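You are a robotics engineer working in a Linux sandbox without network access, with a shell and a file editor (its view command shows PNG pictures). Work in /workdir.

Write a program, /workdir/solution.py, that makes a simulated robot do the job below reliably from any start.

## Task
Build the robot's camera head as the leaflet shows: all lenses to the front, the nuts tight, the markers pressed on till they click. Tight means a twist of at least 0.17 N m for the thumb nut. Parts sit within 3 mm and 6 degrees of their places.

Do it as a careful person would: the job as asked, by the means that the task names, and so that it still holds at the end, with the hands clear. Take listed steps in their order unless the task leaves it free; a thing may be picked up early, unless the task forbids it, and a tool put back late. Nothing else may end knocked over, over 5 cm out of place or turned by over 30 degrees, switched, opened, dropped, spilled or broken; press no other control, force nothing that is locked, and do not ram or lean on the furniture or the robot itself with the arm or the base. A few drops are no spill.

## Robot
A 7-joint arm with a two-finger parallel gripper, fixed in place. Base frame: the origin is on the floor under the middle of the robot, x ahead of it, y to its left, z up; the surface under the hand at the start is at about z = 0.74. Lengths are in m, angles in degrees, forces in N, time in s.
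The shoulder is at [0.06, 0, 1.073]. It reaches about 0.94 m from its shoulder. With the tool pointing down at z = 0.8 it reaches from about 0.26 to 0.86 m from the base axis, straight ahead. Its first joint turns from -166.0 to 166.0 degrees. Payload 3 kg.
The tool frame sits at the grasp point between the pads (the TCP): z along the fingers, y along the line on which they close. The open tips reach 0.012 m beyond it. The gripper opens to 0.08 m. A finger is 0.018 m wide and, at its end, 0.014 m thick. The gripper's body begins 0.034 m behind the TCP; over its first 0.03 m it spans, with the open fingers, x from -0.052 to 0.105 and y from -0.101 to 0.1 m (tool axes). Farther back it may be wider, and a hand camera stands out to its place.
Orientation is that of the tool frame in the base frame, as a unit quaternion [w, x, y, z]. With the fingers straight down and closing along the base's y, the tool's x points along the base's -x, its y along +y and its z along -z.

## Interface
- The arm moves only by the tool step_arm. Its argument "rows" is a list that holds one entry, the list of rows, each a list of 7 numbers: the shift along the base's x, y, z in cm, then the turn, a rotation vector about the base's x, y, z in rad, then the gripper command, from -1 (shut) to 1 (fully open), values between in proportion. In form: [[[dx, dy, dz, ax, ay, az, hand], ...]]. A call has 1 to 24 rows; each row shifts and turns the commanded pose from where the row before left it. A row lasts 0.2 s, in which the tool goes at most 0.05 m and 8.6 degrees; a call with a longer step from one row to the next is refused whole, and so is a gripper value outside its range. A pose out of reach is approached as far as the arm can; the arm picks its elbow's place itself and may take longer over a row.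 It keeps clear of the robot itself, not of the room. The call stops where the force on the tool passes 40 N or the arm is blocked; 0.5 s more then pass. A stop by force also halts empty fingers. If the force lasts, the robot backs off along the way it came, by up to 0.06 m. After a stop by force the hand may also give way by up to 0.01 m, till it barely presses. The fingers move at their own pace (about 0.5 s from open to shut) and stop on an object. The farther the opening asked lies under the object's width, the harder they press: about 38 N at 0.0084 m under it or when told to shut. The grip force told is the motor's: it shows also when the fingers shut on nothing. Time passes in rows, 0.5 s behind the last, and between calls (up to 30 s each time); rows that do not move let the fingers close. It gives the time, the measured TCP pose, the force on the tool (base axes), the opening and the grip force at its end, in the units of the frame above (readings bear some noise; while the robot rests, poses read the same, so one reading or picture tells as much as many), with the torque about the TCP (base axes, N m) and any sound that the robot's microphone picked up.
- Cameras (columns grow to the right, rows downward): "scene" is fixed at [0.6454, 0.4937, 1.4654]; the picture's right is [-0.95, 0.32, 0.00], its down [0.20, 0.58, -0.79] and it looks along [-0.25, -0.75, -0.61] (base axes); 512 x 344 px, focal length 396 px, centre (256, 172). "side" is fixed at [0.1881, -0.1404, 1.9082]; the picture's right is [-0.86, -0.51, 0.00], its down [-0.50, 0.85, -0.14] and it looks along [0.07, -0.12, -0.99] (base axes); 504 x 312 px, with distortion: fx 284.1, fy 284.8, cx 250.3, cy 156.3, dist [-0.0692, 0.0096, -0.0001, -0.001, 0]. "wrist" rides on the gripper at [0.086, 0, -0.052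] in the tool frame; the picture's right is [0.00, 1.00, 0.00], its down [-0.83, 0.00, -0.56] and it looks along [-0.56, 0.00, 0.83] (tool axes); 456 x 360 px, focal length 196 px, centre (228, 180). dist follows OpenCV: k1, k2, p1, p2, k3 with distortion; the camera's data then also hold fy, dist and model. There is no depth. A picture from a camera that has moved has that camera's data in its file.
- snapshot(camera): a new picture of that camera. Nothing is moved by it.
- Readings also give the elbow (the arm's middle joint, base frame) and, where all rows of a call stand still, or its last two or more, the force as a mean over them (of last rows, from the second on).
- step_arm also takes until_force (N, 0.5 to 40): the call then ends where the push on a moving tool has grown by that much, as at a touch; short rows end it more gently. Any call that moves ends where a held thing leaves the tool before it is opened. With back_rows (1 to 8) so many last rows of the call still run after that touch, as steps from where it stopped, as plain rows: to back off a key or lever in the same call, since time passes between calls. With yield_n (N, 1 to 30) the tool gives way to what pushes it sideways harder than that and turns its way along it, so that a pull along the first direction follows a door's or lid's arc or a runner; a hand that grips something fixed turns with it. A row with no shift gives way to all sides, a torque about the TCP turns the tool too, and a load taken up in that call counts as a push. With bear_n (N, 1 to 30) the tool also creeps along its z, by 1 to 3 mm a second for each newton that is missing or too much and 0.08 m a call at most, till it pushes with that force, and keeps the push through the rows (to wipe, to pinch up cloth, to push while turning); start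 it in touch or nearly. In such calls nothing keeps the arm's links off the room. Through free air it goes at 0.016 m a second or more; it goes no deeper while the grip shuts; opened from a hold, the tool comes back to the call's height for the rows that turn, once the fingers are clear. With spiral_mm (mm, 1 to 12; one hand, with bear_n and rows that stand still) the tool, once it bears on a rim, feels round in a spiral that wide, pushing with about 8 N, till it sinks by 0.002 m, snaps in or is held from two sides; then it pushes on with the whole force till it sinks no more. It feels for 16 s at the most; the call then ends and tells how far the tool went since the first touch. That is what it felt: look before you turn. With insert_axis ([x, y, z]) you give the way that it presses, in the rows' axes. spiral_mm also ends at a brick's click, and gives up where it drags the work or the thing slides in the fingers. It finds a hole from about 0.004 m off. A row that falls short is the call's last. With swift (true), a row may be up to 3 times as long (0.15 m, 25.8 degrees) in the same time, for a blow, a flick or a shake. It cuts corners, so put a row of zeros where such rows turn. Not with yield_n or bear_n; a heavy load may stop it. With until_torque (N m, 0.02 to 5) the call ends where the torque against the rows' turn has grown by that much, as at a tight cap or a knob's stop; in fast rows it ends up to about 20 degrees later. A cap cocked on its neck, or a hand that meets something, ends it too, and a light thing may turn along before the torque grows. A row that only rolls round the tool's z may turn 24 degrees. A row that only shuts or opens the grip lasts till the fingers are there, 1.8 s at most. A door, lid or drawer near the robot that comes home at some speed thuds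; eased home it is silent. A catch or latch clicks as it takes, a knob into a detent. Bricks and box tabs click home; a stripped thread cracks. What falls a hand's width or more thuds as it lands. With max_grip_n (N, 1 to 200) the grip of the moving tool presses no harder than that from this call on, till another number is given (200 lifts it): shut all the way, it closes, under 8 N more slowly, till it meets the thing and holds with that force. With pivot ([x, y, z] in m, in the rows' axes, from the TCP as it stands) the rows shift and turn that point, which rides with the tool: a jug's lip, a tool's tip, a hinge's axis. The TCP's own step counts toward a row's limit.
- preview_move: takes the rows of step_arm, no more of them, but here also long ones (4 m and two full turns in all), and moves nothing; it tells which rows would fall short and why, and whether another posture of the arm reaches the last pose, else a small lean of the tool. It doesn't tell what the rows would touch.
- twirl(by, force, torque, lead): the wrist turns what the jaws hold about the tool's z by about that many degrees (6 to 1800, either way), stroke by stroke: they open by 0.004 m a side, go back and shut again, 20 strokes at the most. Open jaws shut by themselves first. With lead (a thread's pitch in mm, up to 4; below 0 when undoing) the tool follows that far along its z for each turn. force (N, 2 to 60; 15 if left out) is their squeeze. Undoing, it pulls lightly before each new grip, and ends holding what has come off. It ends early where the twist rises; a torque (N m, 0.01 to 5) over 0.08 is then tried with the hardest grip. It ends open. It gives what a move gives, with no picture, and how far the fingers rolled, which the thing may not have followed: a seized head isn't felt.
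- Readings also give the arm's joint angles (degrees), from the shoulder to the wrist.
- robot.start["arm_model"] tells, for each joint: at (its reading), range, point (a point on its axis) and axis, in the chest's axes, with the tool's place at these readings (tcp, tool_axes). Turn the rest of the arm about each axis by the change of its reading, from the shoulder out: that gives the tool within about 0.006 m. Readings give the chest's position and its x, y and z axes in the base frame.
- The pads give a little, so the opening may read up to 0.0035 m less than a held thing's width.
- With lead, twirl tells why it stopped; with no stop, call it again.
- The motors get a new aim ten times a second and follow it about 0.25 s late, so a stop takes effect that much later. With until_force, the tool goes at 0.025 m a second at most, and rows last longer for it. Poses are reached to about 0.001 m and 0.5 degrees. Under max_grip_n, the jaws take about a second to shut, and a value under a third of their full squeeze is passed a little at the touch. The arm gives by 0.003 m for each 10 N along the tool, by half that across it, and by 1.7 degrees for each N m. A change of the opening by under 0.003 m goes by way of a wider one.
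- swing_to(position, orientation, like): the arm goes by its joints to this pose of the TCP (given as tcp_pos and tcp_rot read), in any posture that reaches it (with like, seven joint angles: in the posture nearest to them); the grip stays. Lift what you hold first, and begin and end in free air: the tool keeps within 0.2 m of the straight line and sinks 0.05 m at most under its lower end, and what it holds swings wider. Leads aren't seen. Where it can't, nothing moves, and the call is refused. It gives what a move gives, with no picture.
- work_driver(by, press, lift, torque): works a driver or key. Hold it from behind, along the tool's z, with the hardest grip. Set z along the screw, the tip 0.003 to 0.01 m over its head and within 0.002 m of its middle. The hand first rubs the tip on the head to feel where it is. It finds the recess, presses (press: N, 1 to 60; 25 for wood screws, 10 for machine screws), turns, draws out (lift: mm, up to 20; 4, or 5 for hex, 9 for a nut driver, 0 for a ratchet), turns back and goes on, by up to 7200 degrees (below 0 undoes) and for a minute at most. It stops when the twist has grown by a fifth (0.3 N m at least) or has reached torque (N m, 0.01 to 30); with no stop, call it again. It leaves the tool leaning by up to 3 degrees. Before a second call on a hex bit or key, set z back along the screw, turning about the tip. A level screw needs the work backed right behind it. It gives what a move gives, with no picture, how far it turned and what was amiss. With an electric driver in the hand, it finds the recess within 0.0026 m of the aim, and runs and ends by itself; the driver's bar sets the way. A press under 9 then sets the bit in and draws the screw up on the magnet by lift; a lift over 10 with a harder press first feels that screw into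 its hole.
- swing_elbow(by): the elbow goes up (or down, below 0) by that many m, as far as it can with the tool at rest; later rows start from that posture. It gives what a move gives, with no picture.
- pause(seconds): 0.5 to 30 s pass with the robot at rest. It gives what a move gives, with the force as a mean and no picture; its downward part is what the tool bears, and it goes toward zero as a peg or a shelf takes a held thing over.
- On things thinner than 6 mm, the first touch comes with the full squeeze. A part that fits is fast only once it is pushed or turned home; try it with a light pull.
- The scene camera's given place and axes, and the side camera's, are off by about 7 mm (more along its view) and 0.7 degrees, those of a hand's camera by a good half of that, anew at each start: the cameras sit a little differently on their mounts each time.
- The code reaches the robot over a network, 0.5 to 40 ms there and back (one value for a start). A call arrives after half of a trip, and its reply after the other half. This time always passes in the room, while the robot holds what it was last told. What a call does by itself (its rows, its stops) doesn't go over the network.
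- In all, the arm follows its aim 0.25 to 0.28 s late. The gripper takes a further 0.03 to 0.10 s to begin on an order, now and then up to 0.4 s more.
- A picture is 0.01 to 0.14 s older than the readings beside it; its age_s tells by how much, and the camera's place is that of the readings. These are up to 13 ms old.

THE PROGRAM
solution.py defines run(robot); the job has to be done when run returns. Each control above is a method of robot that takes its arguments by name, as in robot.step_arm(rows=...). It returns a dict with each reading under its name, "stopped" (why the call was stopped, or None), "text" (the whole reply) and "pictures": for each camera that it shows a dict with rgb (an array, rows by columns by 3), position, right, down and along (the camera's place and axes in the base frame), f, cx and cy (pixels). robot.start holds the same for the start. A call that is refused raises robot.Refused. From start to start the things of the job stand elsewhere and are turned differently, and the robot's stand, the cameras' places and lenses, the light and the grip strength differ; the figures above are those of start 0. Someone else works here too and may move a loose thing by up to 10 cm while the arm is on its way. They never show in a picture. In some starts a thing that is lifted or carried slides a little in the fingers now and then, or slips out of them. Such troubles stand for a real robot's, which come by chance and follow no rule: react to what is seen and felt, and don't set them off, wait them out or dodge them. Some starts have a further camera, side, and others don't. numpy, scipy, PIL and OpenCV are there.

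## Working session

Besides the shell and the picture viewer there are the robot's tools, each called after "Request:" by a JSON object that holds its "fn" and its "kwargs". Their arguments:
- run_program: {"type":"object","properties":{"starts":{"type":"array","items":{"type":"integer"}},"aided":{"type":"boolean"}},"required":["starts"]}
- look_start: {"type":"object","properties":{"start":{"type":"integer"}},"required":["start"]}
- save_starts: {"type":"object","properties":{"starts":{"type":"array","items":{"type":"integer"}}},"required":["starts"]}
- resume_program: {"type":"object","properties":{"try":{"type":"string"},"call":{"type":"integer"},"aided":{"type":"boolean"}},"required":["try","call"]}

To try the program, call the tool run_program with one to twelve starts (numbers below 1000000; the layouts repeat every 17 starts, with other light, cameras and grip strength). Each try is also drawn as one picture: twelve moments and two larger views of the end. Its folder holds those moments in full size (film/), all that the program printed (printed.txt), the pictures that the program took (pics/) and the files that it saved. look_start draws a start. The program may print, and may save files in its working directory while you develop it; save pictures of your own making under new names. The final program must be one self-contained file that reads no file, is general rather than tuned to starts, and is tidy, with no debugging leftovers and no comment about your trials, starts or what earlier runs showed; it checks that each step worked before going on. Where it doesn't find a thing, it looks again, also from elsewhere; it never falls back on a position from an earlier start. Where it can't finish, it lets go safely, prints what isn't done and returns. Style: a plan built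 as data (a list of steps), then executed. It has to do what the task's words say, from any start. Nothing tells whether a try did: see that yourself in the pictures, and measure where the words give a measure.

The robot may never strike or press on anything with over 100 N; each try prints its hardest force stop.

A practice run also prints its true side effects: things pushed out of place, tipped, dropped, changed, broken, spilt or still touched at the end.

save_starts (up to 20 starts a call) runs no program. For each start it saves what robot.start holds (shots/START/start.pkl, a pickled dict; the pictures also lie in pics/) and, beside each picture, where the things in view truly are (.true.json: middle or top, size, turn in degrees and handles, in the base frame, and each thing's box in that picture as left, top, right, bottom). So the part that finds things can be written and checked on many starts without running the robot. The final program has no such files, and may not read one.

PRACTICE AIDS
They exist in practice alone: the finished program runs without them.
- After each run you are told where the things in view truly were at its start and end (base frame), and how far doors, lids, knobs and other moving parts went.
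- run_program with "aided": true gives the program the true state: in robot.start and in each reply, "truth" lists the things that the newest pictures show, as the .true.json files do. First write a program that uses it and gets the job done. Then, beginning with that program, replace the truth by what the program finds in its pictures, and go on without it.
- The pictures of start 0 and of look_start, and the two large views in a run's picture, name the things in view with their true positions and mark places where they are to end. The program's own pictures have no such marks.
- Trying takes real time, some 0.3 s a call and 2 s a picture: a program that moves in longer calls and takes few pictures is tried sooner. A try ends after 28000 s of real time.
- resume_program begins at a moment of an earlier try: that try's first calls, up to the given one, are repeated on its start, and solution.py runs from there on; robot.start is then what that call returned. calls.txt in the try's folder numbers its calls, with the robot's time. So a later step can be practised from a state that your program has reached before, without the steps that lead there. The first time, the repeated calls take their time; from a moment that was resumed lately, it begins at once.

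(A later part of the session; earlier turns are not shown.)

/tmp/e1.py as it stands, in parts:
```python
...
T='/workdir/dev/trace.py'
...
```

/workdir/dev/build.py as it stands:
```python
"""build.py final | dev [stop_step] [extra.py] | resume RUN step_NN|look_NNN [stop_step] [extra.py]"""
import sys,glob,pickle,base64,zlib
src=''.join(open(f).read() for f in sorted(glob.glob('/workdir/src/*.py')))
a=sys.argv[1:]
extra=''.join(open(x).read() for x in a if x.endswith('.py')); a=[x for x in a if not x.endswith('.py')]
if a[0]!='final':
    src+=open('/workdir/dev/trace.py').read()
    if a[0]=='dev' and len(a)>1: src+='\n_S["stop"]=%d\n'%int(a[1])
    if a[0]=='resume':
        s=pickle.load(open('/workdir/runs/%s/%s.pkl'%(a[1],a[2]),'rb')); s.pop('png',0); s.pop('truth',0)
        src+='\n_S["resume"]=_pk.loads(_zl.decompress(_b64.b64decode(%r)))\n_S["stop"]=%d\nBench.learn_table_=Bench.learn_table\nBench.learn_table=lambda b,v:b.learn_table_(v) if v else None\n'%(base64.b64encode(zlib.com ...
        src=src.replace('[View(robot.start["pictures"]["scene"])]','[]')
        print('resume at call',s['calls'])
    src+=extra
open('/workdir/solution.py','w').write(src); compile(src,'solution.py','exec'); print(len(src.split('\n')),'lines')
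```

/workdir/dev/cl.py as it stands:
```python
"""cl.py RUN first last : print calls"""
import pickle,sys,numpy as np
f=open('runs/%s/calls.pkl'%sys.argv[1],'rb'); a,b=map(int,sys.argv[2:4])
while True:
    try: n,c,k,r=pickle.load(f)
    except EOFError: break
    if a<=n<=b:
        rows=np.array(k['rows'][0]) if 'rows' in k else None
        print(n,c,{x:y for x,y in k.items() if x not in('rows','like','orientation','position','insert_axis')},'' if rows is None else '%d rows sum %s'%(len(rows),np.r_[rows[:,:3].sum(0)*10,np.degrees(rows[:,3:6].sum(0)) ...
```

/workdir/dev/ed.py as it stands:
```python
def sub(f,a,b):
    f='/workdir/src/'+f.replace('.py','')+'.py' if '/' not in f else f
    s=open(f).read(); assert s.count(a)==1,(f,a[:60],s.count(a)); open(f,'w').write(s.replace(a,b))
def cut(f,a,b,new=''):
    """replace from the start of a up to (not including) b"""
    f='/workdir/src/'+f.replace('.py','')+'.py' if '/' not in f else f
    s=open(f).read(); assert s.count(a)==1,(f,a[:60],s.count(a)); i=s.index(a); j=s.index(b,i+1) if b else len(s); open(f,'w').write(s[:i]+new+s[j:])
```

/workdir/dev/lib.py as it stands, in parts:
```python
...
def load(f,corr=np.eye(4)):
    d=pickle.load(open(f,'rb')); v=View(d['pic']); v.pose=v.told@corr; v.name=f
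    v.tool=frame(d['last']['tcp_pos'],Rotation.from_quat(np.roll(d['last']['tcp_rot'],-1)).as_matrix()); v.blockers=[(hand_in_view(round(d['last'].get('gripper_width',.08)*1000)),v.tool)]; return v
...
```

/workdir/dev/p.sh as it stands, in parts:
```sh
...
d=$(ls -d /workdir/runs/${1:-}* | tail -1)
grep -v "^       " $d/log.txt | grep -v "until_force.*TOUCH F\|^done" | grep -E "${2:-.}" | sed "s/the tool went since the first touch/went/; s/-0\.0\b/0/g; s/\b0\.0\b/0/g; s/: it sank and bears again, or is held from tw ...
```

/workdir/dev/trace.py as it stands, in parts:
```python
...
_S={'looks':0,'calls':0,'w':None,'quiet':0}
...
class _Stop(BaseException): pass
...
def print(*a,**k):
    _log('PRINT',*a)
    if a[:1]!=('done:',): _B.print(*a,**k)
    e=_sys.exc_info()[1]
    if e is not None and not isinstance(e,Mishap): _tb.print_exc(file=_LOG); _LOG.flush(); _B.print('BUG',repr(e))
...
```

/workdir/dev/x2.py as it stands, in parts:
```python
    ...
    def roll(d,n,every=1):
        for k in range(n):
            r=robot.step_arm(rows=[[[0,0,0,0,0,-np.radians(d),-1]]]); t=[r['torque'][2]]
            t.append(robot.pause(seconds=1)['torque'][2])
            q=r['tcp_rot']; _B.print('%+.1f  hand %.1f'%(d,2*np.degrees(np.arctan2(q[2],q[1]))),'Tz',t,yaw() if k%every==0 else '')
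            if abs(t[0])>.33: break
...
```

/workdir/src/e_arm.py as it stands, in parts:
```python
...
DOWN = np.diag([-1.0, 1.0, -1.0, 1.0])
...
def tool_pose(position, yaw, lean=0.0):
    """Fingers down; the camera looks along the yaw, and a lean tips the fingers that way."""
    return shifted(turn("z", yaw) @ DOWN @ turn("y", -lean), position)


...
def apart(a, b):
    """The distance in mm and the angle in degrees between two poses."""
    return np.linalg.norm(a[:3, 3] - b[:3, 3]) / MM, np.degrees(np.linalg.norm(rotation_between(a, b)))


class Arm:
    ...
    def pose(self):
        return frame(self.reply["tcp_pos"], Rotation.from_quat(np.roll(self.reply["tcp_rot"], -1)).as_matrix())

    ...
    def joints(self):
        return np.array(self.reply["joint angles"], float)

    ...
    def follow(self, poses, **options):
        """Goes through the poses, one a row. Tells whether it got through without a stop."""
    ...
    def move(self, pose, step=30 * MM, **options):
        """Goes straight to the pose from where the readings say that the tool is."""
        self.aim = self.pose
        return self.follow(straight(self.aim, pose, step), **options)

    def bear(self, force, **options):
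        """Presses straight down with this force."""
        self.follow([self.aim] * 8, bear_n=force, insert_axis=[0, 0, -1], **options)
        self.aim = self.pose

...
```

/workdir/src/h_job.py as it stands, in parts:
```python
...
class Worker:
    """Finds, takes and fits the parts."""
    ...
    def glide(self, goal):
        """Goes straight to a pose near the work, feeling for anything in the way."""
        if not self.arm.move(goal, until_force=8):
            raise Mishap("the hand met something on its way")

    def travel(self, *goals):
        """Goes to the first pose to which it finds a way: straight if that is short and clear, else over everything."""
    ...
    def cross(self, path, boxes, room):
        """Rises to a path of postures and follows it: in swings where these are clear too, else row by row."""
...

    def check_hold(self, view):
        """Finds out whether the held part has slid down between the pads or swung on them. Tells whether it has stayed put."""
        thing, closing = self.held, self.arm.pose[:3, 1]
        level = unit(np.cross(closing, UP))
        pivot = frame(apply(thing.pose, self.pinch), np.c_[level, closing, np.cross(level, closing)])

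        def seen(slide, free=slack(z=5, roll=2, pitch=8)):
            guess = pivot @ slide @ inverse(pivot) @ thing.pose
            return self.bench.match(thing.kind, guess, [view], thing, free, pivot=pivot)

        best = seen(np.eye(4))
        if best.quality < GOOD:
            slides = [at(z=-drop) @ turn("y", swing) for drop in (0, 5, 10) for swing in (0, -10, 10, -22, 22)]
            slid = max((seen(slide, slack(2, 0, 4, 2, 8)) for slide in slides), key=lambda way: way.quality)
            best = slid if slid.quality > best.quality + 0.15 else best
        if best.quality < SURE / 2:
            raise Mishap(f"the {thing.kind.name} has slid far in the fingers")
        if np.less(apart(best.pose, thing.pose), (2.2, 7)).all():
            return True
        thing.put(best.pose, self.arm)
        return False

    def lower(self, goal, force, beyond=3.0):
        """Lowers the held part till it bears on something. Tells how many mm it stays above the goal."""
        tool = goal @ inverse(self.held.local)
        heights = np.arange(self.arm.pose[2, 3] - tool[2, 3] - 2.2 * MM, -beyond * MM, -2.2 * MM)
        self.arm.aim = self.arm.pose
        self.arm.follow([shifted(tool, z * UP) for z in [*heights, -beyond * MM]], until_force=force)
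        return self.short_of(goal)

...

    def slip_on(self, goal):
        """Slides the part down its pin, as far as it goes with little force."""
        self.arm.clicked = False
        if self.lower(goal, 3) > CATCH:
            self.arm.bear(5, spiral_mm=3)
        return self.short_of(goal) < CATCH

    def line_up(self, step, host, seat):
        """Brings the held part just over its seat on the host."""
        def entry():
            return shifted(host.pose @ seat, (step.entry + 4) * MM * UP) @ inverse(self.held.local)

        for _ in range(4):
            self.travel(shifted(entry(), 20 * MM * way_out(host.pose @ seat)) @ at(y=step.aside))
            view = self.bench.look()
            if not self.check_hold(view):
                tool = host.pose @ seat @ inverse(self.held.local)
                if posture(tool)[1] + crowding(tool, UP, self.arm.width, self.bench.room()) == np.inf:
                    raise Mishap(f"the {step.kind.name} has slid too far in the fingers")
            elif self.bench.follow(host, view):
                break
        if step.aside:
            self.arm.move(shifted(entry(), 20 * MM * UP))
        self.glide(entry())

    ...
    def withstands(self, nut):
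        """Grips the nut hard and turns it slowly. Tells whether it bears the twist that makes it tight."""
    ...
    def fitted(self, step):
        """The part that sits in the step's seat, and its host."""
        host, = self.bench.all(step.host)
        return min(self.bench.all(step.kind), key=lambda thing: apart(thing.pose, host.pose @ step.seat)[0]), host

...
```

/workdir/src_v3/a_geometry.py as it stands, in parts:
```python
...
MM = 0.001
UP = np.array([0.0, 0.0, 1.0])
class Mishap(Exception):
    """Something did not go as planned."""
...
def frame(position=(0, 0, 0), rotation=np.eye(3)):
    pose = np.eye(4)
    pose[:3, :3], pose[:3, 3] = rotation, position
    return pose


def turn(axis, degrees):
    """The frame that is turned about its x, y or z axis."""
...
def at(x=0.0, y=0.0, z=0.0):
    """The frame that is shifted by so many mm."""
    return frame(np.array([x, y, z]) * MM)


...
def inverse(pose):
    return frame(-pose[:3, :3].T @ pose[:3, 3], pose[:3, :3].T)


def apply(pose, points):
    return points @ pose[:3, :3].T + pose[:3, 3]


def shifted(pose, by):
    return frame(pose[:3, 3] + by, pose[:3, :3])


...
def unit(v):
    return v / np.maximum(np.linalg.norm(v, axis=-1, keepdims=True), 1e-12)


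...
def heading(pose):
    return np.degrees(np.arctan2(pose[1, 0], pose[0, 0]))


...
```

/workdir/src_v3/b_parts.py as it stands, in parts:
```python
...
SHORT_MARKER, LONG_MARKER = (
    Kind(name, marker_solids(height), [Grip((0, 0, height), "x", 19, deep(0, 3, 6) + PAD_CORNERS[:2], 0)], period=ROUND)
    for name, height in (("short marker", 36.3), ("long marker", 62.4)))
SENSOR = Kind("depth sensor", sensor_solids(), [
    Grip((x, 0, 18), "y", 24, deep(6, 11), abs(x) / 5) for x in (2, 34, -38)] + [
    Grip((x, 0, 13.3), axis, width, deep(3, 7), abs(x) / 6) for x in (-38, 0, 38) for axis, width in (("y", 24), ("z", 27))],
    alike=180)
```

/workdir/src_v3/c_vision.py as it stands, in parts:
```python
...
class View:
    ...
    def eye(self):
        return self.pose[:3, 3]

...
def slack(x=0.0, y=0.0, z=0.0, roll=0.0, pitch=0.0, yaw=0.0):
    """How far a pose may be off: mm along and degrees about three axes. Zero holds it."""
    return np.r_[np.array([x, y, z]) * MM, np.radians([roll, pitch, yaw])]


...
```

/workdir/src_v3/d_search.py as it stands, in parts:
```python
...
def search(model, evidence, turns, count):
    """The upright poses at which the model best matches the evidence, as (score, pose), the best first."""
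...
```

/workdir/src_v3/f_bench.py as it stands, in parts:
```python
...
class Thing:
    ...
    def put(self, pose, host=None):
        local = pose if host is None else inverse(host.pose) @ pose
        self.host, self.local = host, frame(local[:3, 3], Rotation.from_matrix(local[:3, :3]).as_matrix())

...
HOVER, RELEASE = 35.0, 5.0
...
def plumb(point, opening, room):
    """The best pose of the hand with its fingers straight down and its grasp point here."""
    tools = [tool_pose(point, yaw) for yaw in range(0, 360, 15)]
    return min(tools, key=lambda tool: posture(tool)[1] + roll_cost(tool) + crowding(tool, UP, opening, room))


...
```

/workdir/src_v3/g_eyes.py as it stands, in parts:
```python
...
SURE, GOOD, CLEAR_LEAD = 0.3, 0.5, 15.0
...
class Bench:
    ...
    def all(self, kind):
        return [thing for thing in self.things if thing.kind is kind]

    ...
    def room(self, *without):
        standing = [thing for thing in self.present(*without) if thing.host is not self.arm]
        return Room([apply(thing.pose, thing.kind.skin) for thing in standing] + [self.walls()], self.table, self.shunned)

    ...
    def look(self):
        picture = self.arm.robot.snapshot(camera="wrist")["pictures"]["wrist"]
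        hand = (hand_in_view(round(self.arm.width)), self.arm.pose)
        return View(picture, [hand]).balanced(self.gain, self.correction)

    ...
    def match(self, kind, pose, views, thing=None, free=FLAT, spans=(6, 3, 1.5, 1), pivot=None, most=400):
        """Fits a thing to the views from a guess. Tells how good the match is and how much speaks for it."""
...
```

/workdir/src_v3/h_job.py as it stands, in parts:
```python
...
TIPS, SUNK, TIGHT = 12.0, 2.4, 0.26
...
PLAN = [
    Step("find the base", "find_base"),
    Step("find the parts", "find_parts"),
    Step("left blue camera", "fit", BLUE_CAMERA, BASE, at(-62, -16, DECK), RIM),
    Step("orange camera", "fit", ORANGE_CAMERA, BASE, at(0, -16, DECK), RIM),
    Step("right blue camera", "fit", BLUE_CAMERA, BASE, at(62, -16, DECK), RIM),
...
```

```bash
cd /workdir && python - <<'E'
exec(open('dev/ed.py').read())
cut('h_job','        def seen(slide, free=','        if best.quality < SURE / 2','''        swivel = 8 * (thing.kind in (SHORT_MARKER, LONG_MARKER))

        def seen(slide, x=0):
            guess = pivot @ slide @ inverse(pivot) @ thing.pose
            return self.bench.match(thing.kind, guess, [view], thing, slack(x, 0, 5, swivel, 8), pivot=pivot)

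        best = seen(np.eye(4))
        if best.quality < GOOD:
            slides = [at(z=-drop) @ turn("y", swing) for drop in (0, 5, 10) for swing in (0, -10, 10, -22, 22)]
            slid = max((seen(slide, 1) for slide in slides), key=lambda way: way.quality)
            best = slid if slid.quality > best.quality + 0.15 else best
''')
sub('h_job','''np.cross(level, closing)])

        swivel''','''np.cross(level, closing)])
        swivel''')
E
cat > dev/x3.py <<'E'

# re-test the nuts after the markers
def _retest(w):
    arm,bench=w.arm,w.bench
    for step in [s for s in PLAN if s.action=='tighten']:
        nut,host=w.fitted(step)
        p=apply(host.pose @ step.seat, (8.5 + TIPS) * MM * UP)
        arm.opening=34
        w.travel(shifted(plumb(p,34,bench.room(nut)),25*MM*UP)); bench.follow(host,bench.look())
        w.glide(tool_pose(apply(host.pose @ step.seat, (8.5 + TIPS) * MM * UP), heading(arm.pose @ DOWN)))
        w.glide(arm.pose@turn('z',min(0,20-arm.joints[6])))
        def yaw():
            s=arm.robot.snapshot(camera='wrist'); T=s['truth']; T=[t for v in T.values() for t in v] if isinstance(T,dict) else T
            t=min((t for t in T if t['name']=='thumb nut'),key=lambda t:np.linalg.norm(np.array(t['centre'])-p)); return t.get('yaw'),t['centre'][2]
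        a=yaw(); c=len(_S['tz']); r=w.withstands(nut); _B.print(step.name,r,a,yaw(),_S['tz'][c:])
        arm.move(shifted(arm.pose,HOVER*MM*UP),6*MM)
_fit=Worker.fit
def _f(w,step):
    if step.kind is SENSOR: _retest(w); raise _Stop()
    _fit(w,step)
Worker.fit=_f
E
python dev/build.py resume 026_start4 step_20 99 dev/x3.py
```

```text
resume at call 428
2254 lines
```

Request:
{"fn": "resume_program", "kwargs": {"try": "026_start4", "call": 428, "aided": true}}

```text
start 4: the program ran to its end; ended at 1681 s after 260 calls; force stops 0; side effects: none; picture: runs/027_start4/film.png
truly, at the start (base frame, m): head base middle [0.487, 0.016, 0.793], turned 177.0 degrees; blue camera middle [0.604, 0.165, 0.756], turned -66.0 degrees; blue camera middle [0.621, 0.334, 0.756], turned 117.0 degrees; orange camera middle [0.564, 0.44, 0.757], turned -78.0 degrees; circuit board middle [0.516, 0.315, 0.751], turned -86.0 degrees; spacer middle [0.334, 0.17, 0.761], turned 148.0 degrees; spacer middle [0.72, 0.363, 0.761], turned -147.0 degrees; spacer middle [0.451, 0.125, 0.761], turned -158.0 degrees; spacer middle [0.4, 0.535, 0.761], turned 53.0 degrees; top plate middle [0.584, -0.246, 0.768], turned -84.0 degrees; depth sensor middle [0.312, 0.005, 0.753], turned 78.0 degrees; yellow lamp middle [0.342, -0.126, 0.755], turned 114.0 degrees; yellow lamp middle [0.422, -0.294, 0.755], turned 168.0 degrees; thumb nut middle [0.407, -0.095, 0.747], turned -92.0 degrees; thumb nut middle [0.468, -0.152, 0.747], turned -58.0 degrees; thumb nut middle [0.339, -0.173, 0.747], turned -74.0 degrees
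truly, at the end (base frame, m): head base middle [0.486, 0.016, 0.793], turned 176.0 degrees; blue camera middle [0.426, 0.047, 0.802], turned 176.0 degrees; blue camera middle [0.55, 0.039, 0.802], turned 176.0 degrees; orange camera middle [0.488, 0.036, 0.803], turned 175.0 degrees; circuit board middle [0.485, -0.011, 0.797], turned -4.0 degrees; spacer middle [0.592, -0.024, 0.807], turned 107.0 degrees; spacer middle [0.596, 0.041, 0.807], turned -165.0 degrees; spacer middle [0.377, -0.008, 0.807], turned -28.0 degrees; spacer middle [0.381, 0.057, 0.807], turned -13.0 degrees; top plate middle [0.486, 0.016, 0.836], turned 176.0 degrees; depth sensor middle [0.312, 0.005, 0.753], turned 78.0 degrees; yellow lamp middle [0.342, -0.126, 0.755], turned 114.0 degrees; yellow lamp middle [0.422, -0.294, 0.755], turned 168.0 degrees; thumb nut middle [0.381, 0.056, 0.841], turned -96.0 degrees; thumb nut middle [0.592, -0.023, 0.841], turned -9.0 degrees; thumb nut middle [0.376, -0.008, 0.841], turned -99.0 degrees
setback at left short marker: the short marker does not sit in its place
setback at left short marker: the short marker can't be made out
tighten the front left thumb nut True (-6.0, 0.841) (-6.0, 0.841) [0.01, 0.27, 0.14, 0.17, 0.15, 0.13, 0.14, 0.14, 0.1, 0.01, -0.05, -0.12, 0.04, 0.21, 0.4, -0.01]
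tighten the back left thumb nut True (-6.0, 0.841) (-9.0, 0.841) [-0.02, 0.03, 0.18, 0.23, 0.26, -0.04]
tighten the front right thumb nut True (-95.0, 0.841) (-95.0, 0.841) [0.0, 0.17, 0.23, 0.16, 0.15, 0.11, -0.03, 0.04, 0.4, 0.41]
tighten the back right thumb nut True (-98.0, 0.841) (-99.0, 0.841) [-0.01, 0.31, 0.26, -0.03]
stopped as asked
```

```bash
cd /workdir; awk '/STEP 20/,/STEP 22/' runs/027_start4/log.txt | grep -v "hold \[\|ODD" | sed "s/'insert_axis': \[0, 0, -1\], //; s/the tool went since the first touch/went/" | cut -c1-250; grep -c "does not click" runs/027_start4/log.txt; grep "bear_n\|heard" runs/027_start4/log.txt | cut -c1-200
```

```text
 428 1271.7 STEP 20 left short marker
 428 1271.7   route short marker cost 0 0.4s lean 0/0 w 19 to r0
 431 1278.5   match short marker [85] q 0.70 e 60 d [-0.5 -0.3 0.0|0.0 0.0 0.0]
 435 1282.5   match short marker [86] q 0.49 e 43 d [0.2 0.1 0.0|0.0 0.0 0.0]
 436 1283.8   picked short marker w 17.2 local [-1.2 -0.8 37.8|180.0 -0.2 90.0]
 439 1287.4   match top plate [87] q 0.70 e 182 d [0.5 -0.7 0.0|0.0 0.0 -0.0]
 441 1289.4   CALL step_arm {'until_force': 3} | stopped in row 3: TOUCH F [-0.5, 0.6, 0.1] T [0.02, -0.01, 0.03] z 883.6 w 16.9
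 441 1290.5   lower short 11.48 F [-0.5, 0.6, 0.1] off [0.2 -1.2 11.5|-0.1 0.1 -0.3]
 442 1290.5   CALL step_arm {'bear_n': 5, 'spiral_mm': 3} | went: [0.0041, -0.0021, -0.0099] stopped in row 8: it sank and bears again, or is held from two sides F [0.8, 0.2, 1.0] T [-0.01, -0.01, 0.02] z 873.5 w 16.8
 445 1299.9   match top plate [88] q 0.70 e 188 d [0.1 -0.4 0.0|0.0 0.0 0.0]
 445 1299.9   match short marker [88] q 0.14 e -34 d [3.3 -2.8 0.0|0.0 0.0 0.0]
 451 1316.7   match top plate [91] q 0.64 e 180 d [0.5 0.1 0.0|0.0 0.0 -0.0]
 451 1316.7   match top plate [89, 90, 91] q 0.64 e 533 d [-0.3 0.8 0.0|0.0 0.0 0.0]
 451 1316.7   ways short marker [89, 90, 91] 0.1s q 0.04 e -163 r0 [500.0 -7.3 837.4|3.8 1.6 130.6] d [-1.0 3.7 3.1|3.8 1.6 0.1] | next []
 451 1316.7 MISHAP the short marker does not sit in its place
 451 1316.7 PRINT setback at left short marker: the short marker does not sit in its place
 451 1316.7 STEP 20 left short marker
 453 1321.4   ways short marker [92] 0.4s q 0.15 e -38 r0 [504.3 -7.6 837.2|-1.9 10.0 130.7] d [-3.0 -3.0 -0.1|-5.8 8.4 -0.4] | next [(-51, 1), (-62, 1)]
 455 1325.3   ways short marker [92, 93] 0.8s q 0.13 e -71 r0 [508.2 -7.3 831.3|7.2 4.1 -139.0] d [-1.2 -2.9 -6.2|-2.9 2.2 89.5] | next [(-84, 1), (-107, 1)]
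 458 1329.8   ways short marker [92, 93, 94] 1.2s q 0.13 e -118 r0 [505.5 -12.7 831.6|-8.6 12.6 40.0] d [5.5 2.3 0.4|-1.2 16.7 -178.8] | next [(-148, 1), (-153, 1)]
 458 1329.8 MISHAP the short marker can't be made out
 458 1329.8 PRINT setback at left short marker: the short marker can't be made out
 465 1345.8   FIND short marker [95, 96, 97] 0.16 2.6s ['q 0.67 e 75 r1 [572.0 -156.7 747.7|86.5 -0.0 -120.7]', 'q 0.41 e -3 r1 [444.3 -34.9 762.5|86.5 -0.9 -135.4]', 'q 0.37 e 2 r1 [557.9 -146.6 747.7|86.5 -0.8 47.5]']
 468 1356.4   ways short marker [98] 0.3s q 0.76 e 77 r1 [573.4 -159.3 744.7|86.8 -0.0 -120.1] d [1.5 -2.8 -2.7|0.3 0.6 0.0] | next [(1, 1), (-27, 0)]
 472 1364.8   ways short marker [98, 99] 0.5s q 0.66 e 130 r1 [572.0 -156.9 747.6|85.0 -0.2 -122.3] d [-1.3 2.8 2.5|-1.8 -2.2 0.0] | next [(-11, 1), (-46, 1)]
 476 1372.6   ways short marker [98, 99, 100] 0.6s q 0.62 e 172 r1 [572.0 -156.9 747.6|85.2 -0.1 -122.0] d [-0.1 0.1 0.0|0.2 0.3 0.0] | next [(-33, 1), (-124, 1)]
 476 1372.6   review lost: []
 476 1372.6 STEP 20 left short marker
 476 1372.6   DETOUR short marker cost 59 4.1s lean 5/3 w 19 to r1
 480 1384.3   match short marker [101] q 0.51 e 31 d [0.3 -0.0 0.2|0.0 0.5 0.0]
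 484 1387.8   match short marker [102] q 0.33 e -11 d [-1.9 -0.1 0.7|-0.0 7.0 -0.0]
 484 1387.8   match short marker [102] q 0.13 e -56 d [0.2 0.3 -4.0|-0.0 0.9 -0.0]
 485 1389.2   picked short marker w 16.7 local [35.2 -9.3 5.3|-90.4 1.3 68.1]
 489 1399.8   HOLD CHANGED [103] 0.4s [34.1 -10.2 7.2|-99.4 1.1 66.1]
 490 1399.8   CALL step_arm {'until_force': 3} | stopped in row 14: TOUCH F [0.9, 0.0, 0.2] T [-0.02, -0.03, 0.02] z 754.2 w 16.7
 490 1403.9   lower short -2.57 F [0.9, 0.0, 0.2] off [-2.1 -2.3 -1.4|-0.3 -0.3 0.4]
 496 1413.1   ways short marker [104] 0.2s q 0.73 e 73 r1 [556.2 222.6 745.1|84.9 -0.7 137.5] d [-2.5 -2.5 -1.7|-1.6 -9.5 0.1] | next [(-22, 1), (-42, 0)]
 500 1421.0   ways short marker [104, 105] 0.4s q 0.65 e 135 r1 [554.4 222.6 747.9|86.3 -0.7 137.3] d [1.4 2.8 -0.9|1.4 -0.3 -0.0] | next [(-47, 1), (-81, 1)]
 504 1428.4   ways short marker [104, 105, 106] 0.6s q 0.61 e 182 r1 [554.2 222.5 747.7|84.9 -0.8 136.3] d [0.1 -0.2 -0.3|-1.4 -1.0 0.0] | next [(-54, 1), (-132, 1)]
 504 1428.4   review lost: []
 504 1428.4   DETOUR short marker cost 34 0.6s lean 45/40 w 19 to r0
 508 1439.6   match short marker [107] q 0.60 e 53 d [0.1 -0.1 0.7|-0.0 -0.1 0.0]
 512 1443.0   match short marker [108] q 0.71 e 79 d [-0.4 0.1 -1.0|0.1 4.9 0.0]
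 512 1443.0   match short marker [108] q 0.74 e 81 d [-3.1 0.2 -1.8|0.1 5.4 0.0]
 513 1444.4   picked short marker w 16.7 local [20.6 -3.1 36.0|-139.8 -4.1 86.5]
 517 1455.9   HOLD CHANGED [109] 0.4s [18.2 -2.8 37.1|-143.8 -3.7 86.8]
 518 1455.9   CALL step_arm {'until_force': 3} | stopped in row 15: TOUCH F [0.4, 0.0, 0.8] T [0.0, 0.03, -0.02] z 781.0 w 16.7
 518 1460.0   lower short 0.01 F [0.4, 0.0, 0.8] off [-0.6 0.2 0.0|0.1 -0.0 0.1]
 524 1473.8   ways short marker [110] 0.2s q 0.83 e 79 r0 [586.3 314.3 738.0|-0.5 0.5 -74.0] d [0.7 5.2 -2.3|-0.5 0.5 -0.0] | next [(-36, 1), (-41, 1)]
 528 1481.0   ways short marker [110, 111] 0.3s q 0.57 e 100 r0 [584.3 315.7 740.8|0.7 0.9 -74.0] d [-1.9 -1.5 2.8|1.2 0.5 0.0] | next [(-72, 1), (-85, 1)]
 532 1488.0   ways short marker [110, 111, 112] 0.4s q 0.50 e 112 r0 [584.1 315.5 740.8|0.7 -0.3 16.0] d [0.1 -0.2 -0.0|-0.2 0.4 90.0] | next [(-136, 1), (-142, 1)]
 532 1488.0   review lost: []
 532 1488.0   route short marker cost 0 0.0s lean 1/0 w 19 to r0
 536 1495.7   match short marker [113] q 0.43 e 23 d [0.0 -0.2 -0.0|0.0 0.0 0.0]
 536 1495.7   FIND short marker [113] 0.14 0.5s ['q 0.41 e 17 r0 [584.2 316.1 740.3|0.0 0.0 0.0]', 'q 0.39 e 7 r1 [583.3 309.0 747.7|86.5 0.4 171.2]', 'q 0.14 e -27 r1 [443.1 352.4 747.7|86.5 0.1 -177.7]']
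 540 1499.5   match short marker [114] q 0.32 e 13 d [0.7 0.2 0.0|0.0 0.0 0.0]
 541 1500.9   picked short marker w 17.2 local [-0.6 0.1 35.7|180.0 0.1 90.1]
 544 1504.4   match top plate [115] q 0.67 e 174 d [-0.1 -0.9 0.0|0.0 0.0 0.0]
 546 1506.4   CALL step_arm {'until_force': 3} | stopped in row 8: TOUCH F [0.1, -0.8, 1.1] T [-0.05, 0.01, 0.04] z 872.0 w 17.2
 546 1508.5   lower short 1.97 F [0.1, -0.8, 1.1] off [-0.1 -0.9 2.0|0.2 0.2 0.1]
 549 1511.3   match top plate [116] q 0.68 e 176 d [0.0 0.2 0.0|0.0 0.0 -0.0]
 549 1511.3   match short marker [116] q 0.50 e 29 d [0.0 -1.1 0.0|0.0 0.0 0.0]
 549 1511.3 PRINT done: left short marker
 549 1511.3 STEP 21 press the left short marker home
 552 1513.5   match top plate [117] q 0.72 e 196 d [-0.3 -0.0 0.0|0.0 0.0 -0.0]
 554 1514.9   CALL step_arm {'until_force': 2} | heard: snap stopped in row 8: TOUCH F [0.0, 0.2, 2.1] T [0.0, -0.02, 0.02] z 891.8 w 0.2
 555 1518.8 PRINT done: press the left short marker home
 555 1518.8 STEP 22 right short marker
0
 442 1290.5   CALL step_arm {'bear_n': 5, 'spiral_mm': 3} | the tool went since the first touch: [0.0041, -0.0021, -0.0099] stopped in row 8: it sank and bears again, or is held from two sides F [0.8,
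 554 1514.9   CALL step_arm {'until_force': 2} | heard: snap stopped in row 8: TOUCH F [0.0, 0.2, 2.1] T [0.0, -0.02, 0.02] z 891.8 w 0.2
 572 1541.6   CALL step_arm {'bear_n': 5, 'spiral_mm': 3} | the tool went since the first touch: [0.0029, 0.0023, -0.0095] stopped in row 8: it sank and bears again, or is held from two sides F [-0.3,
 580 1553.6   CALL step_arm {'until_force': 2} | heard: snap stopped in row 7: TOUCH F [0.0, 0.0, -0.6] T [-0.02, -0.02, -0.02] z 892.8 w 0.0
 595 1575.5   CALL step_arm {'until_force': 3} | heard: snap stopped in row 8: TOUCH F [-1.0, 2.4, -1.3] T [-0.03, -0.05, 0.0] z 895.8 w 17.3
 614 1603.8   CALL step_arm {'bear_n': 5, 'spiral_mm': 3} | the tool went since the first touch: [-0.0006, -0.0001, -0.0007] heard: snap stopped in row 8: it sank and bears again, or is held from two 
```

```bash
cd /workdir && cat dev/sh.py; python dev/cl.py 027_start4 432 447; python dev/sh.py 027_start4 85 86 87 88 89 95
```

```text
import sys
exec(open('dev/rl.py').read())
def show(run,ns,s=1.4,cols=3,nxt=0,draw=True):
    ims=[]
    for n in ns:
        v=look(run,n); im=cv2.resize(v.rgb.clip(0,255).astype('u1')[...,::-1],None,fx=s,fy=s,interpolation=cv2.INTER_CUBIC)
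        try: b=bench_of(state(run,n+nxt))
        except Exception: b=bench_of(state(run,n))
        for t in b.things if draw else []:
            if t.kind is LEAFLET or t.lost: continue
            o=visible_outline(v,t.kind.model,t.pose,[(x.kind.model,x.pose) for x in b.things if x is not t and not x.lost],most=120)
            for q in v.project(apply(t.pose,o.points)): cv2.circle(im,tuple(np.round((q+.5)*s*8-4).astype(int)),5,(0,255,255),-1,shift=3)
        cv2.putText(im,str(n),(5,22),0,.8,(0,0,255),2); ims.append(im)
    ims+=[ims[0]*0]*(-len(ims)%cols); cv2.imwrite('v/a.png',np.vstack([np.hstack(ims[i:i+cols]) for i in range(0,len(ims),cols)]))
if __name__=='__main__':
    a=sys.argv[2:]; o=dict(x.split('=') for x in a if '=' in x); ns=[int(x) for x in a if '=' not in x]
    show(sys.argv[1],ns,s=float(o.get('s',1.2)),cols=int(o.get('cols',min(3,len(ns)))),nxt=int(o.get('nxt',0)),draw=int(o.get('draw',1)))
432 step_arm {'until_force': 8} 1 rows sum [1.3, -0.6, -9.8, -0.2, 0.1, -0.0] | t 1280.1 [359.8, 270.2, 808.6] J [38, 11, 3, 155, -4, 14, -45] -44.8 F [-0.7, 0.4, -0.4] Tz -0.02 w 32.6 
433 step_arm {'until_force': 8} 1 rows sum [-0.4, -0.3, -24.0, 0.3, 0.3, -0.0] | t 1281.6 [358.2, 268.2, 786.0] J [41, 15, 1, 154, -1, 10, -47] -47.2 F [-0.6, -0.1, 1.1] Tz -0.01 w 32.6 
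434 step_arm {} 1 rows sum [0.0, 0.0, 0.0, 0.0, 0.0, 0.0] | t 1282.5 [358.5, 268.6, 786.1] J [41, 15, 1, 154, -1, 11, -47] -47.4 F [-0.6, 0.7, 0.0] Tz 0.03 w 17.2 
436 step_arm {} 4 rows sum [0.0, 0.0, 35.0, 0.0, 0.0, 0.0] | t 1283.8 [359.0, 269.8, 820.4] J [40, 9, 2, 155, -1, 16, -48] -47.6 F [-0.3, -0.5, 0.1] Tz -0.01 w 17.2 
437 step_arm {} 6 rows sum [-0.0, -0.0, 82.9, -0.0, 0.0, -0.0] | t 1285.6 [358.9, 269.3, 905.8] J [40, -7, 3, 155, 1, 32, -49] -48.6 F [-0.2, -0.6, -0.5] Tz -0.02 w 17.2 
438 swing_to {}  | t 1287.4 [501.6, -5.9, 906.1] J [16, -1, -17, 148, 0, 33, -41] -41.4 F [0.4, 0.7, -0.2] Tz -0.01 w 17.2 
440 step_arm {'until_force': 8} 1 rows sum [-0.5, 2.0, -20.0, -0.2, -0.1, -0.1] | t 1289.4 [501.0, -3.5, 885.8] J [16, 2, -16, 149, 1, 30, -42] -42.0 F [-0.4, -0.3, 0.7] Tz 0.0 w 16.9 
441 step_arm {'until_force': 3} 8 rows sum [0.1, -0.4, -16.7, 0.0, 0.1, -0.1] | t 1290.5 [501.7, -3.0, 883.6] J [16, 2, -16, 149, 2, 29, -42] -41.7 F [-0.5, 0.6, 0.1] Tz 0.03 w 16.9 stopped in row 3: the force on
442 step_arm {'bear_n': 5, 'spiral_mm': 3} 8 rows sum [0.0, 0.0, 0.0, 0.0, 0.0, 0.0] | t 1297.3 [505.8, -5.3, 873.5] J [16, 4, -16, 148, 2, 27, -42] -41.7 F [0.8, 0.2, 1.0] Tz 0.02 w 16.8 stopped in row 8: it sank and 
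443 step_arm {} 1 rows sum [0.0, 0.0, 0.0, 0.0, 0.0, 0.0] | t 1298.2 [505.8, -5.2, 873.5] J [16, 4, -16, 148, 2, 27, -42] -41.7 F [0.2, 0.0, 0.8] Tz -0.03 w 22.7 
444 step_arm {} 6 rows sum [-0.4, 0.2, 35.0, 0.0, 0.0, 0.0] | t 1299.9 [506.1, -4.9, 908.6] J [16, -1, -16, 148, -2, 33, -40] -39.5 F [-0.5, 0.0, -0.4] Tz -0.01 w 22.7 
446 swing_to {}  | t 1304.7 [482.5, -10.8, 928.8] J [16, -1, -16, 141, -6, 54, -196] -196.0 F [0.4, 0.5, 0.9] Tz 0.02 w 22.7 
```

View /workdir/v/a.png

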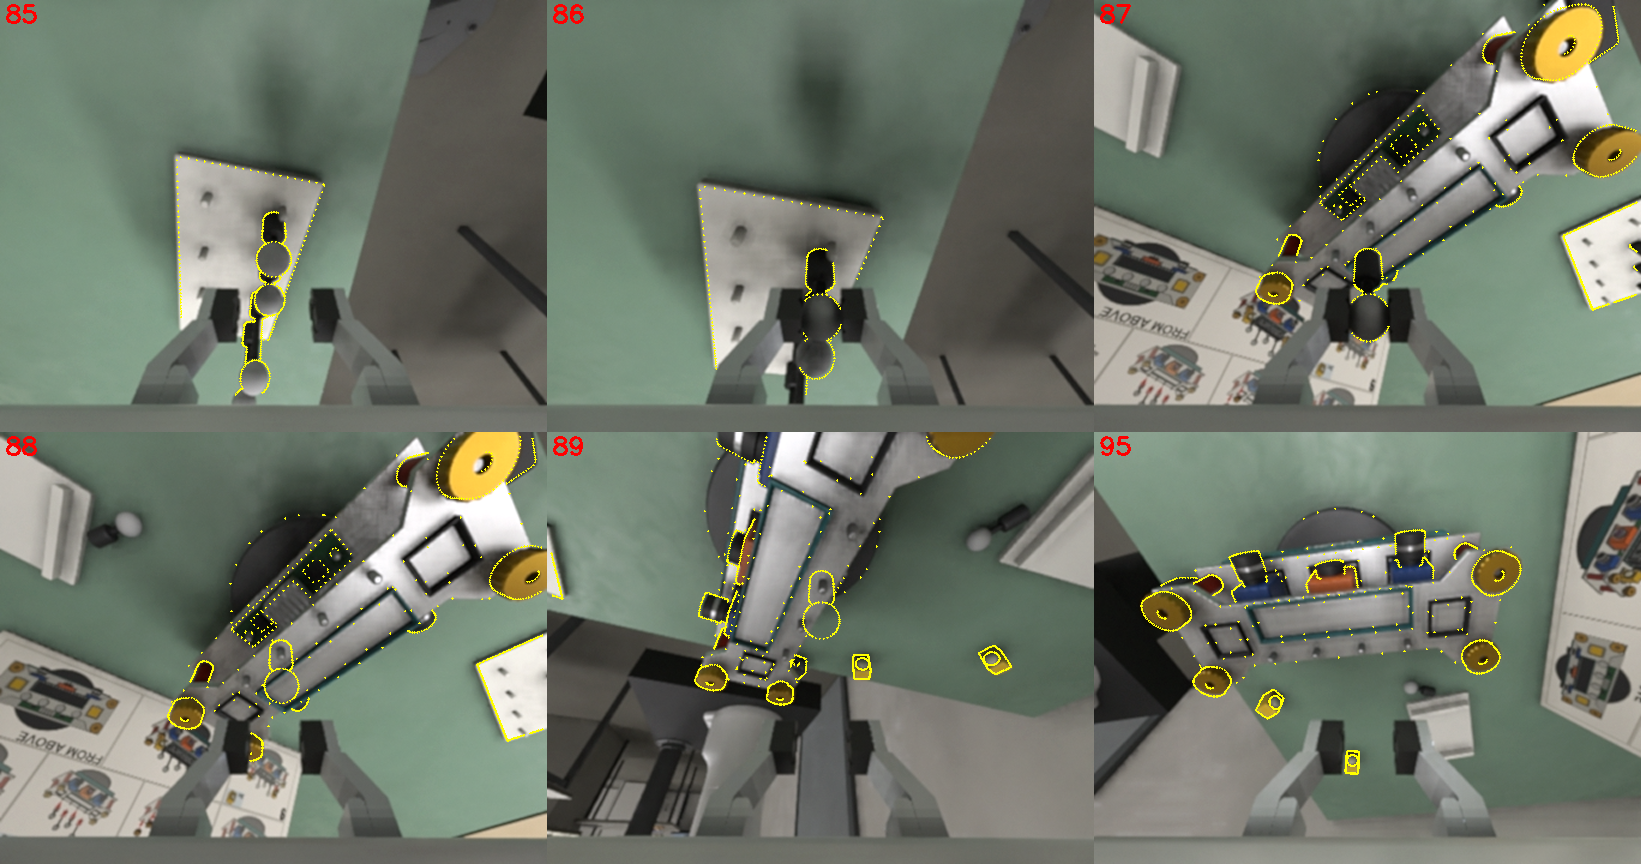

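```bash
cd /workdir && cat > dev/t33.py <<'E'
import re,glob,sys,numpy as np,pickle
from scipy.spatial.transform import Rotation
for d in sorted(glob.glob('runs/%s_*'%sys.argv[1])):
    C={}
    f=open(d+'/calls.pkl','rb')
    while True:
        try: n,c,k,r=pickle.load(f); C[n]=r
        except EOFError: break
    on=False
    for l in open(d+'/log.txt'):
        if ' STEP ' in l: on=sys.argv[2] in l; name=' '.join(l.split()[4:])
        if not on: continue
        if ' picked ' in l: loc=re.search(r'local \[(.*?)\|',l)[1]
        if 'until_force' in l: heard='snap' in l
        if 'lower short' in l:
            n=int(l.split()[0]); s=float(re.search(r'short (\S+)',l)[1]); r=C[n]; R=Rotation.from_quat(np.roll(r['tcp_rot'],-1)).as_matrix()
            t=''
            if n+1 in C and 'first touch' in C[n+1]['text']:
                w=R.T@(np.array(C[n+1]['tcp_pos'])-r['tcp_pos'])*1e3; t='spiral(tool) %s %s %.1fs'%(w.round(1).tolist(),C[n+1].get('heard',''),C[n+1]['clock']-r['clock'])
            print(d[9:],name[:11],'loc',loc,'short %.1f'%s,'off',re.search(r'off \[(\S+ \S+)',l)[1],'snap' if heard else '',t,'G%.0f'%r['gripper_force'])
E
python dev/t33.py 026 marker
```

```text
start12 left short  loc -1.0 0.3 36.8 short 0.2 off 0.4 -0.8 snap  G23
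start12 right short loc -0.6 0.2 36.3 short -0.2 off -0.1 -0.8 snap  G23
start12 left long m loc -1.3 -0.2 62.3 short 8.6 off -0.0 -0.7  spiral(tool) [-0.1, -0.5, 8.6] snap 2.4s G23
start12 right long  loc 0.2 0.3 62.7 short 0.3 off 0.3 -0.0 snap  G24
start13 left short  loc -0.8 0.7 36.7 short 0.1 off -0.0 -0.2 snap  G29
start13 right short loc -0.0 -0.5 36.4 short 9.8 off -1.4 1.5  spiral(tool) [-1.4, 0.6, 9.9] snap 3.5s G29
start13 left long m loc 0.1 0.6 62.1 short 0.1 off -0.4 -0.3 snap  G29
start13 right long  loc 0.5 -0.3 61.9 short 8.5 off -0.5 0.1  spiral(tool) [-0.1, 0.3, 8.6] snap 2.6s G29
start14 left short  loc -0.7 0.3 37.3 short -0.1 off -0.0 -0.7 snap  G25
start14 right short loc 0.2 -0.3 37.3 short 8.3 off -0.4 -0.1  spiral(tool) [-0.3, 0.0, 8.6] snap 2.3s G25
start14 left long m loc 0.9 0.5 61.5 short -0.0 off -0.6 0.1 snap  G25
start14 right long  loc 0.2 0.1 62.8 short 0.3 off 0.3 -0.3 snap  G25
start16 left short  loc 0.7 -0.3 36.4 short -0.3 off -0.2 -0.1 snap  G21
start16 right short loc -0.1 -0.2 35.7 short -0.5 off -0.0 -0.7 snap  G21
start16 left long m loc 0.1 0.1 62.3 short -0.0 off 0.1 0.4 snap  G21
start16 right long  loc -0.0 -0.1 62.6 short -0.3 off 0.1 0.2 snap  G21
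start19 left short  loc 0.3 -0.2 35.8 short 7.1 off -0.5 -0.2  spiral(tool) [-3.3, 0.8, 9.4]  5.5s G37
start19 right short loc -0.4 -0.5 36.2 short -0.0 off 0.1 -0.2 snap  G38
start19 left long m loc -5.5 -0.0 62.3 short -0.5 off 0.3 -1.0 snap  G38
start19 right long  loc -0.5 0.8 62.5 short -0.0 off -0.1 -0.3 snap  G39
start20 left short  loc -0.5 0.2 36.0 short 0.2 off -0.1 -1.1 snap  G24
start20 right short loc 0.4 -0.8 35.8 short 0.1 off 0.1 -0.3 snap  G24
start20 left long m loc 0.2 0.2 62.9 short -0.0 off -0.3 -0.3 snap  G24
start20 right long  loc -0.8 0.3 62.6 short -0.0 off -0.1 0.3 snap  G24
start24 left short  loc -0.8 0.0 36.2 short -0.0 off -0.4 -0.4 snap  G44
start24 right short loc -0.1 0.4 36.6 short -0.0 off 0.0 -0.1 snap  G44
start24 left long m loc 1.3 -0.2 62.3 short -0.0 off 0.5 0.4 snap  G44
start24 right long  loc -0.4 0.3 61.9 short -0.0 off -0.5 0.2 snap  G44
start25 left short  loc -0.3 -0.2 37.1 short 8.4 off 0.1 -0.5  spiral(tool) [0.8, -0.5, 8.7] snap 2.5s G42
start25 right short loc 0.1 0.2 36.4 short -0.1 off -0.1 -0.4 snap  G43
start25 left long m loc 0.1 -0.5 62.9 short -0.0 off -0.1 -0.8 snap  G42
start25 right long  loc 0.4 0.6 62.2 short 0.1 off 0.2 -0.4 snap  G42
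start4 left short  loc -0.5 -0.3 37.0 short 10.8 off 0.2 -1.2  spiral(tool) [0.1, 2.8, 9.6]  5.4s G34
start4 right short loc 0.3 1.0 36.8 short 7.4 off 0.2 -0.1  spiral(tool) [-3.1, -0.1, 10.0] snap 6.3s G34
start4 left long m loc -1.1 1.0 61.3 short 9.7 off -1.1 1.3  spiral(tool) [-2.5, 0.6, 10.0] snap 5.8s G34
start4 right long  loc -0.1 0.6 61.9 short 8.5 off -1.0 0.5  spiral(tool) [-0.7, 1.7, 8.5] snap 3.2s G34
start6 left short  loc -0.1 -0.1 36.5 short 8.1 off -0.2 -0.4  spiral(tool) [-0.5, -0.2, 8.2] snap 3.0s G31
start6 right short loc 0.6 0.2 36.8 short 7.9 off -0.2 -0.5  spiral(tool) [-0.2, 0.2, 7.9] snap 2.4s G31
start6 left long m loc -0.1 0.1 61.8 short 8.4 off -0.4 -0.4  spiral(tool) [0.1, 1.5, 8.3] snap 2.8s G31
start6 right long  loc 0.1 0.1 62.5 short 0.1 off 0.1 -0.0 snap  G31
start9 left short  loc -0.8 0.8 36.2 short -0.0 off 0.6 -0.5 snap  G45
start9 right short loc -0.0 -0.1 35.8 short -0.0 off -0.1 0.1 snap  G45
start9 left long m loc 5.3 0.3 62.5 short 8.7 off 0.1 0.8  spiral(tool) [0.6, 0.3, 8.6] snap 2.5s G45
start9 right long  loc 0.5 -0.1 62.1 short 8.4 off 0.4 -0.3  spiral(tool) [0.0, -0.4, 8.6] snap 2.2s G45
```

```bash
cd /workdir && python - <<'E'
exec(open('dev/ed.py').read())
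cut('h_job','    def check_hold(self, view):','    def lower(self','''    def check_hold(self, view):
        """Finds out whether the held part has slid down between the pads or swung on them. Tells whether it has stayed put."""
        thing, closing = self.held, self.arm.pose[:3, 1]
        level = unit(np.cross(closing, UP))
        pivot = frame(apply(thing.pose, self.pinch), np.c_[level, closing, np.cross(level, closing)])
        swivels = thing.kind in (SHORT_MARKER, LONG_MARKER)

        def seen(slide, free):
            guess = pivot @ slide @ inverse(pivot) @ thing.pose
            return self.bench.match(thing.kind, guess, [view], thing, free, pivot=pivot)

        still, best = seen(np.eye(4), slack()), seen(np.eye(4), slack(0, 0, 5, 8 * swivels, 8))
        if best.quality < GOOD:
            swings = [turn(axis, angle) for axis in ("xy" if swivels else "y") for angle in (0, -10, 10, -22, 22)]
            slid = max((seen(at(z=-drop) @ swing, slack(1, 0, 5, 8 * swivels, 8)) for drop in (0, 5, 10) for swing in swings),
                       key=lambda way: way.quality)
            best = slid if slid.quality > best.quality + 0.15 else best
        if best.quality < SURE / 2:
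            raise Mishap(f"the {thing.kind.name} has slid far in the fingers")
        if best.quality < still.quality + 0.2 or np.less(apart(best.pose, thing.pose), (2.2, 7)).all():
            return True
        thing.put(best.pose, self.arm)
        return False

''')
cut('h_job','    def slip_on(self, goal):','    def line_up(','''    def slip_on(self, goal):
        """Slides the part down its pin with little force. With no click, a look tells whether it is on the pin."""
        arm = self.arm
        arm.clicked = False
        if self.lower(goal, 3) > CATCH:
            arm.bear(5, spiral_mm=3)
        if not arm.clicked:
            self.check_hold(self.bench.look())
        return arm.clicked or apart(self.held.pose, goal)[0] < CATCH

''')
E
grep -n "TRUTH\|MISHAP\|ways\|FIND" runs/026_start15/log.txt | cut -c1-220 | head -20; ls runs/023_start16 | head -5;  grep -n "TRUTH\|MISHAP\|ways\|FIND" runs/023_start16/log.txt | cut -c1-220 | grep -A12 "TRUTH top" | head -24; cat dev/t24.py | head -40
```

```text
48:  65  111.9   ways orange camera [23] 0.1s q 0.88 e 155 r0 [559.2 221.0 740.5|0.0 0.0 -60.5] d [0.0 0.0 0.0|0.0 0.0 -0.0] | next [(78, 0), (0, 0)]
50:  66  116.4   TRUTH orange camera [0.617, 0.168, 0.757] yaw -61.0 tilt 0 off 66
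52:  67  116.4   FIND orange camera [24] 0.14 0.2s ['q 0.15 e -38 r0 [618.6 172.1 740.5|0.0 0.0 -8.5]', 'q 0.07 e -64 r0 [652.4 155.1 740.5|0.0 0.0 164.0]', 'q 0.01 e -82 r0 [589.4 183.2 740.5|0.0 0.0 111.8]']
53:  67  116.4 MISHAP the orange camera is not where it was
55:  75  129.6   FIND orange camera [25, 26, 27] 0.16 0.3s ['q 0.86 e 226 r0 [621.0 169.3 740.5|0.0 0.0 -61.2]', 'q 0.02 e -174 r0 [645.3 158.9 740.5|0.0 0.0 41.6]']
57:  78  136.0   ways orange camera [28] 0.1s q 0.80 e 130 r0 [621.3 169.7 740.5|0.0 0.0 -61.2] d [0.0 0.0 0.0|0.0 0.0 0.0] | next [(65, 0), (8, 0)]
94: 129  227.9 MISHAP the fingers have shut on nothing
96: 131  232.1   TRUTH circuit board [0.555, 0.068, 0.778] yaw 96.0 tilt 31 off 160
97: 136  238.7   FIND circuit board [39, 40, 41] 0.16 1.4s ['q 0.20 e -9 r2 [568.3 54.3 762.5|180.0 0.0 117.1]', 'q 0.13 e -17 r2 [560.6 44.7 762.5|-180.0 0.0 103.2]', 'q 0.11 e -24 r1 [569.4 54.5 753.4|95.0 0.0 -36.1]']
98: 138  244.5   ways circuit board [42] 0.4s q 0.40 e 42 r2 [566.2 52.0 761.5|-176.5 19.5 102.9] d [-1.1 -2.9 1.0|3.5 -19.5 14.2] | next [(36, 1), (-42, 1)]
99: 141  251.1   ways circuit board [42, 43] 1.2s q 0.36 e 51 r2 [564.6 57.0 760.6|-179.3 28.7 96.7] d [5.3 -0.6 -0.9|-0.7 -8.9 6.1] | next [(1, 2), (-50, 1)]
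100: 145  257.9   ways circuit board [42, 43, 44] 1.0s q 0.27 e 9 r2 [564.8 57.4 759.7|-178.6 27.5 97.4] d [0.7 0.3 0.6|0.3 1.1 -0.6] | next [(-192, 1), (-237, 1)]
101: 145  257.9 MISHAP the circuit board can't be made out
102: 152  273.6   FIND circuit board [45, 46, 47] 0.3 1.2s ['q 0.22 e -3 r2 [554.9 46.7 762.5|180.0 0.0 93.8]', 'q 0.21 e -3 r2 [554.4 45.9 762.5|180.0 0.0 92.9]', 'q 0.19 e -16 r2 [552.2 99.9 762.5|180.0 0.0 91.1]']
103: 156  282.7   ways circuit board [48] 0.2s q 0.10 e -116 r2 [550.0 99.7 761.5|178.4 1.6 -82.7] d [-0.2 -2.2 1.0|-1.6 -1.6 173.8] | next [(-126, 1), (-131, 2)]
104: 160  289.8   ways circuit board [48, 49] 0.6s q 0.21 e -89 r2 [549.4 100.1 755.9|170.6 -6.8 -77.8] d [-0.4 0.3 5.6|-7.9 8.5 -4.7] | next [(-211, 1), (-308, 1)]
105: 164  297.0   ways circuit board [48, 49, 50] 0.7s q 0.17 e -175 r2 [550.6 99.1 752.5|170.0 -13.9 -79.6] d [0.9 -1.5 3.3|-0.8 6.7 3.0] | next [(-380, 1), (-504, 2)]
106: 164  297.0 MISHAP the circuit board can't be made out
107: 168  306.5   ways circuit board [51] 0.3s q 0.19 e -58 r2 [557.4 70.0 757.9|166.4 7.7 -72.5] d [0.9 -4.5 17.4|166.4 7.7 -165.1] | next [(-116, 1), (-127, 2)]
108: 173  316.0   ways circuit board [51, 52] 0.9s q 0.30 e -4 r2 [558.8 70.6 755.0|-171.3 8.1 104.4] d [0.2 -2.1 2.6|-5.8 -14.6 -173.1] | next [(-38, 1), (-223, 1)]
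calls.txt
film
film.png
log.txt
look_001.pkl
188: 298  477.9   TRUTH top plate [0.679, 0.029, 0.803] yaw -92.0 tilt 25 off 80
191: 300  479.8 MISHAP the fingers have shut on nothing
193: 302  483.3   TRUTH top plate [0.684, 0.029, 0.758] yaw -91.0 tilt 13 off 33
"""Monte-Carlo: drops, planning only.  t24.py seed count [kindname]"""
exec(open('dev/rl.py').read())
import warnings; warnings.simplefilter('ignore')
runs=sorted(r[5:] for r in glob.glob('runs/021_start*') if not r.endswith('t4')); FIT=[s for s in PLAN if s.action=='fit' and (len(sys.argv)<4 or sys.argv[3] in s.kind.name)]
def case(seed):
    rnd=np.random.default_rng(seed); run=runs[rnd.integers(len(runs))]; step=FIT[rnd.integers(len(FIT))]
    B=bench_of(state(run,0,'step')); B.outline=cv2.approxPolyDP(B.outline,0.01,True)[:,0]; base=B.all(BASE)[0]
    for s in PLAN:
        if s.action!='fit': continue
        host,=B.all(s.host); seat=host.pose@s.seat@s.tilt; t=min([t for t in B.all(s.kind) if not t.seated],key=lambda t:abs(radius(t.middle)-.55))
        if s is step: break
        t.put(host.pose@s.seat,base)
    kind=t.kind; turns=turning_chart(kind)[1]; n=rnd.choice([k for k,x in enumerate(turns) if x<np.inf and not (kind is SPACER and k==0)])
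    while True:
        p=on_floor(kind,shifted(turn('z',rnd.uniform(0,360))@rests(kind)[n],np.r_[t.pose[:2,3]+rnd.normal(0,.045,2),0])); p=on_floor(kind,p,B.table)
        g=B.grounded(kind,p); 
        if B.inside_table(p[:3,3])>.02 and cKDTree(B.room(t).points).query(apply(g,kind.skin)[apply(g,kind.skin)[:,2]>apply(g,kind.skin)[:,2].min()+.005])[0].min()>.004 and g[2,3]-p[2,3]<.009: break
    t.put(g); return run,step,B,t,seat,n
if __name__=='__main__':
  for seed in range(int(sys.argv[1]),int(sys.argv[1])+int(sys.argv[2])):
    run,step,B,t,seat,n=case(seed); kind=t.kind; t0=time.time()
    R=B.room(t); near=cKDTree(R.points[R.points[:,2]>B.table+.02][:,:2]).query(t.middle[:2])[0]; txt='%d %s %s r%d @%.2f near %.0f:'%(seed,run[9:],kind.name,n,radius(t.middle),near*1e3)
    for k in range(6):
        r=plan_next(kind,t.pose,seat,B.room(t),B.free_spots(t))
        if r.cost==np.inf: txt+=' FAIL'; break
        if r.final: txt+=' ok'; break
        txt+=' %.0f(%.0f/%.0f)r%d'%(r.cost,lean_of(r.pick.tool),lean_of(r.place.tool),rest_of(kind,r.place.pose)); t.put(settled(kind,r.place.pose,B.table))
    else: txt+=' LOOP'
    print(txt,'%.0fs'%(time.time()-t0),flush=True)
```

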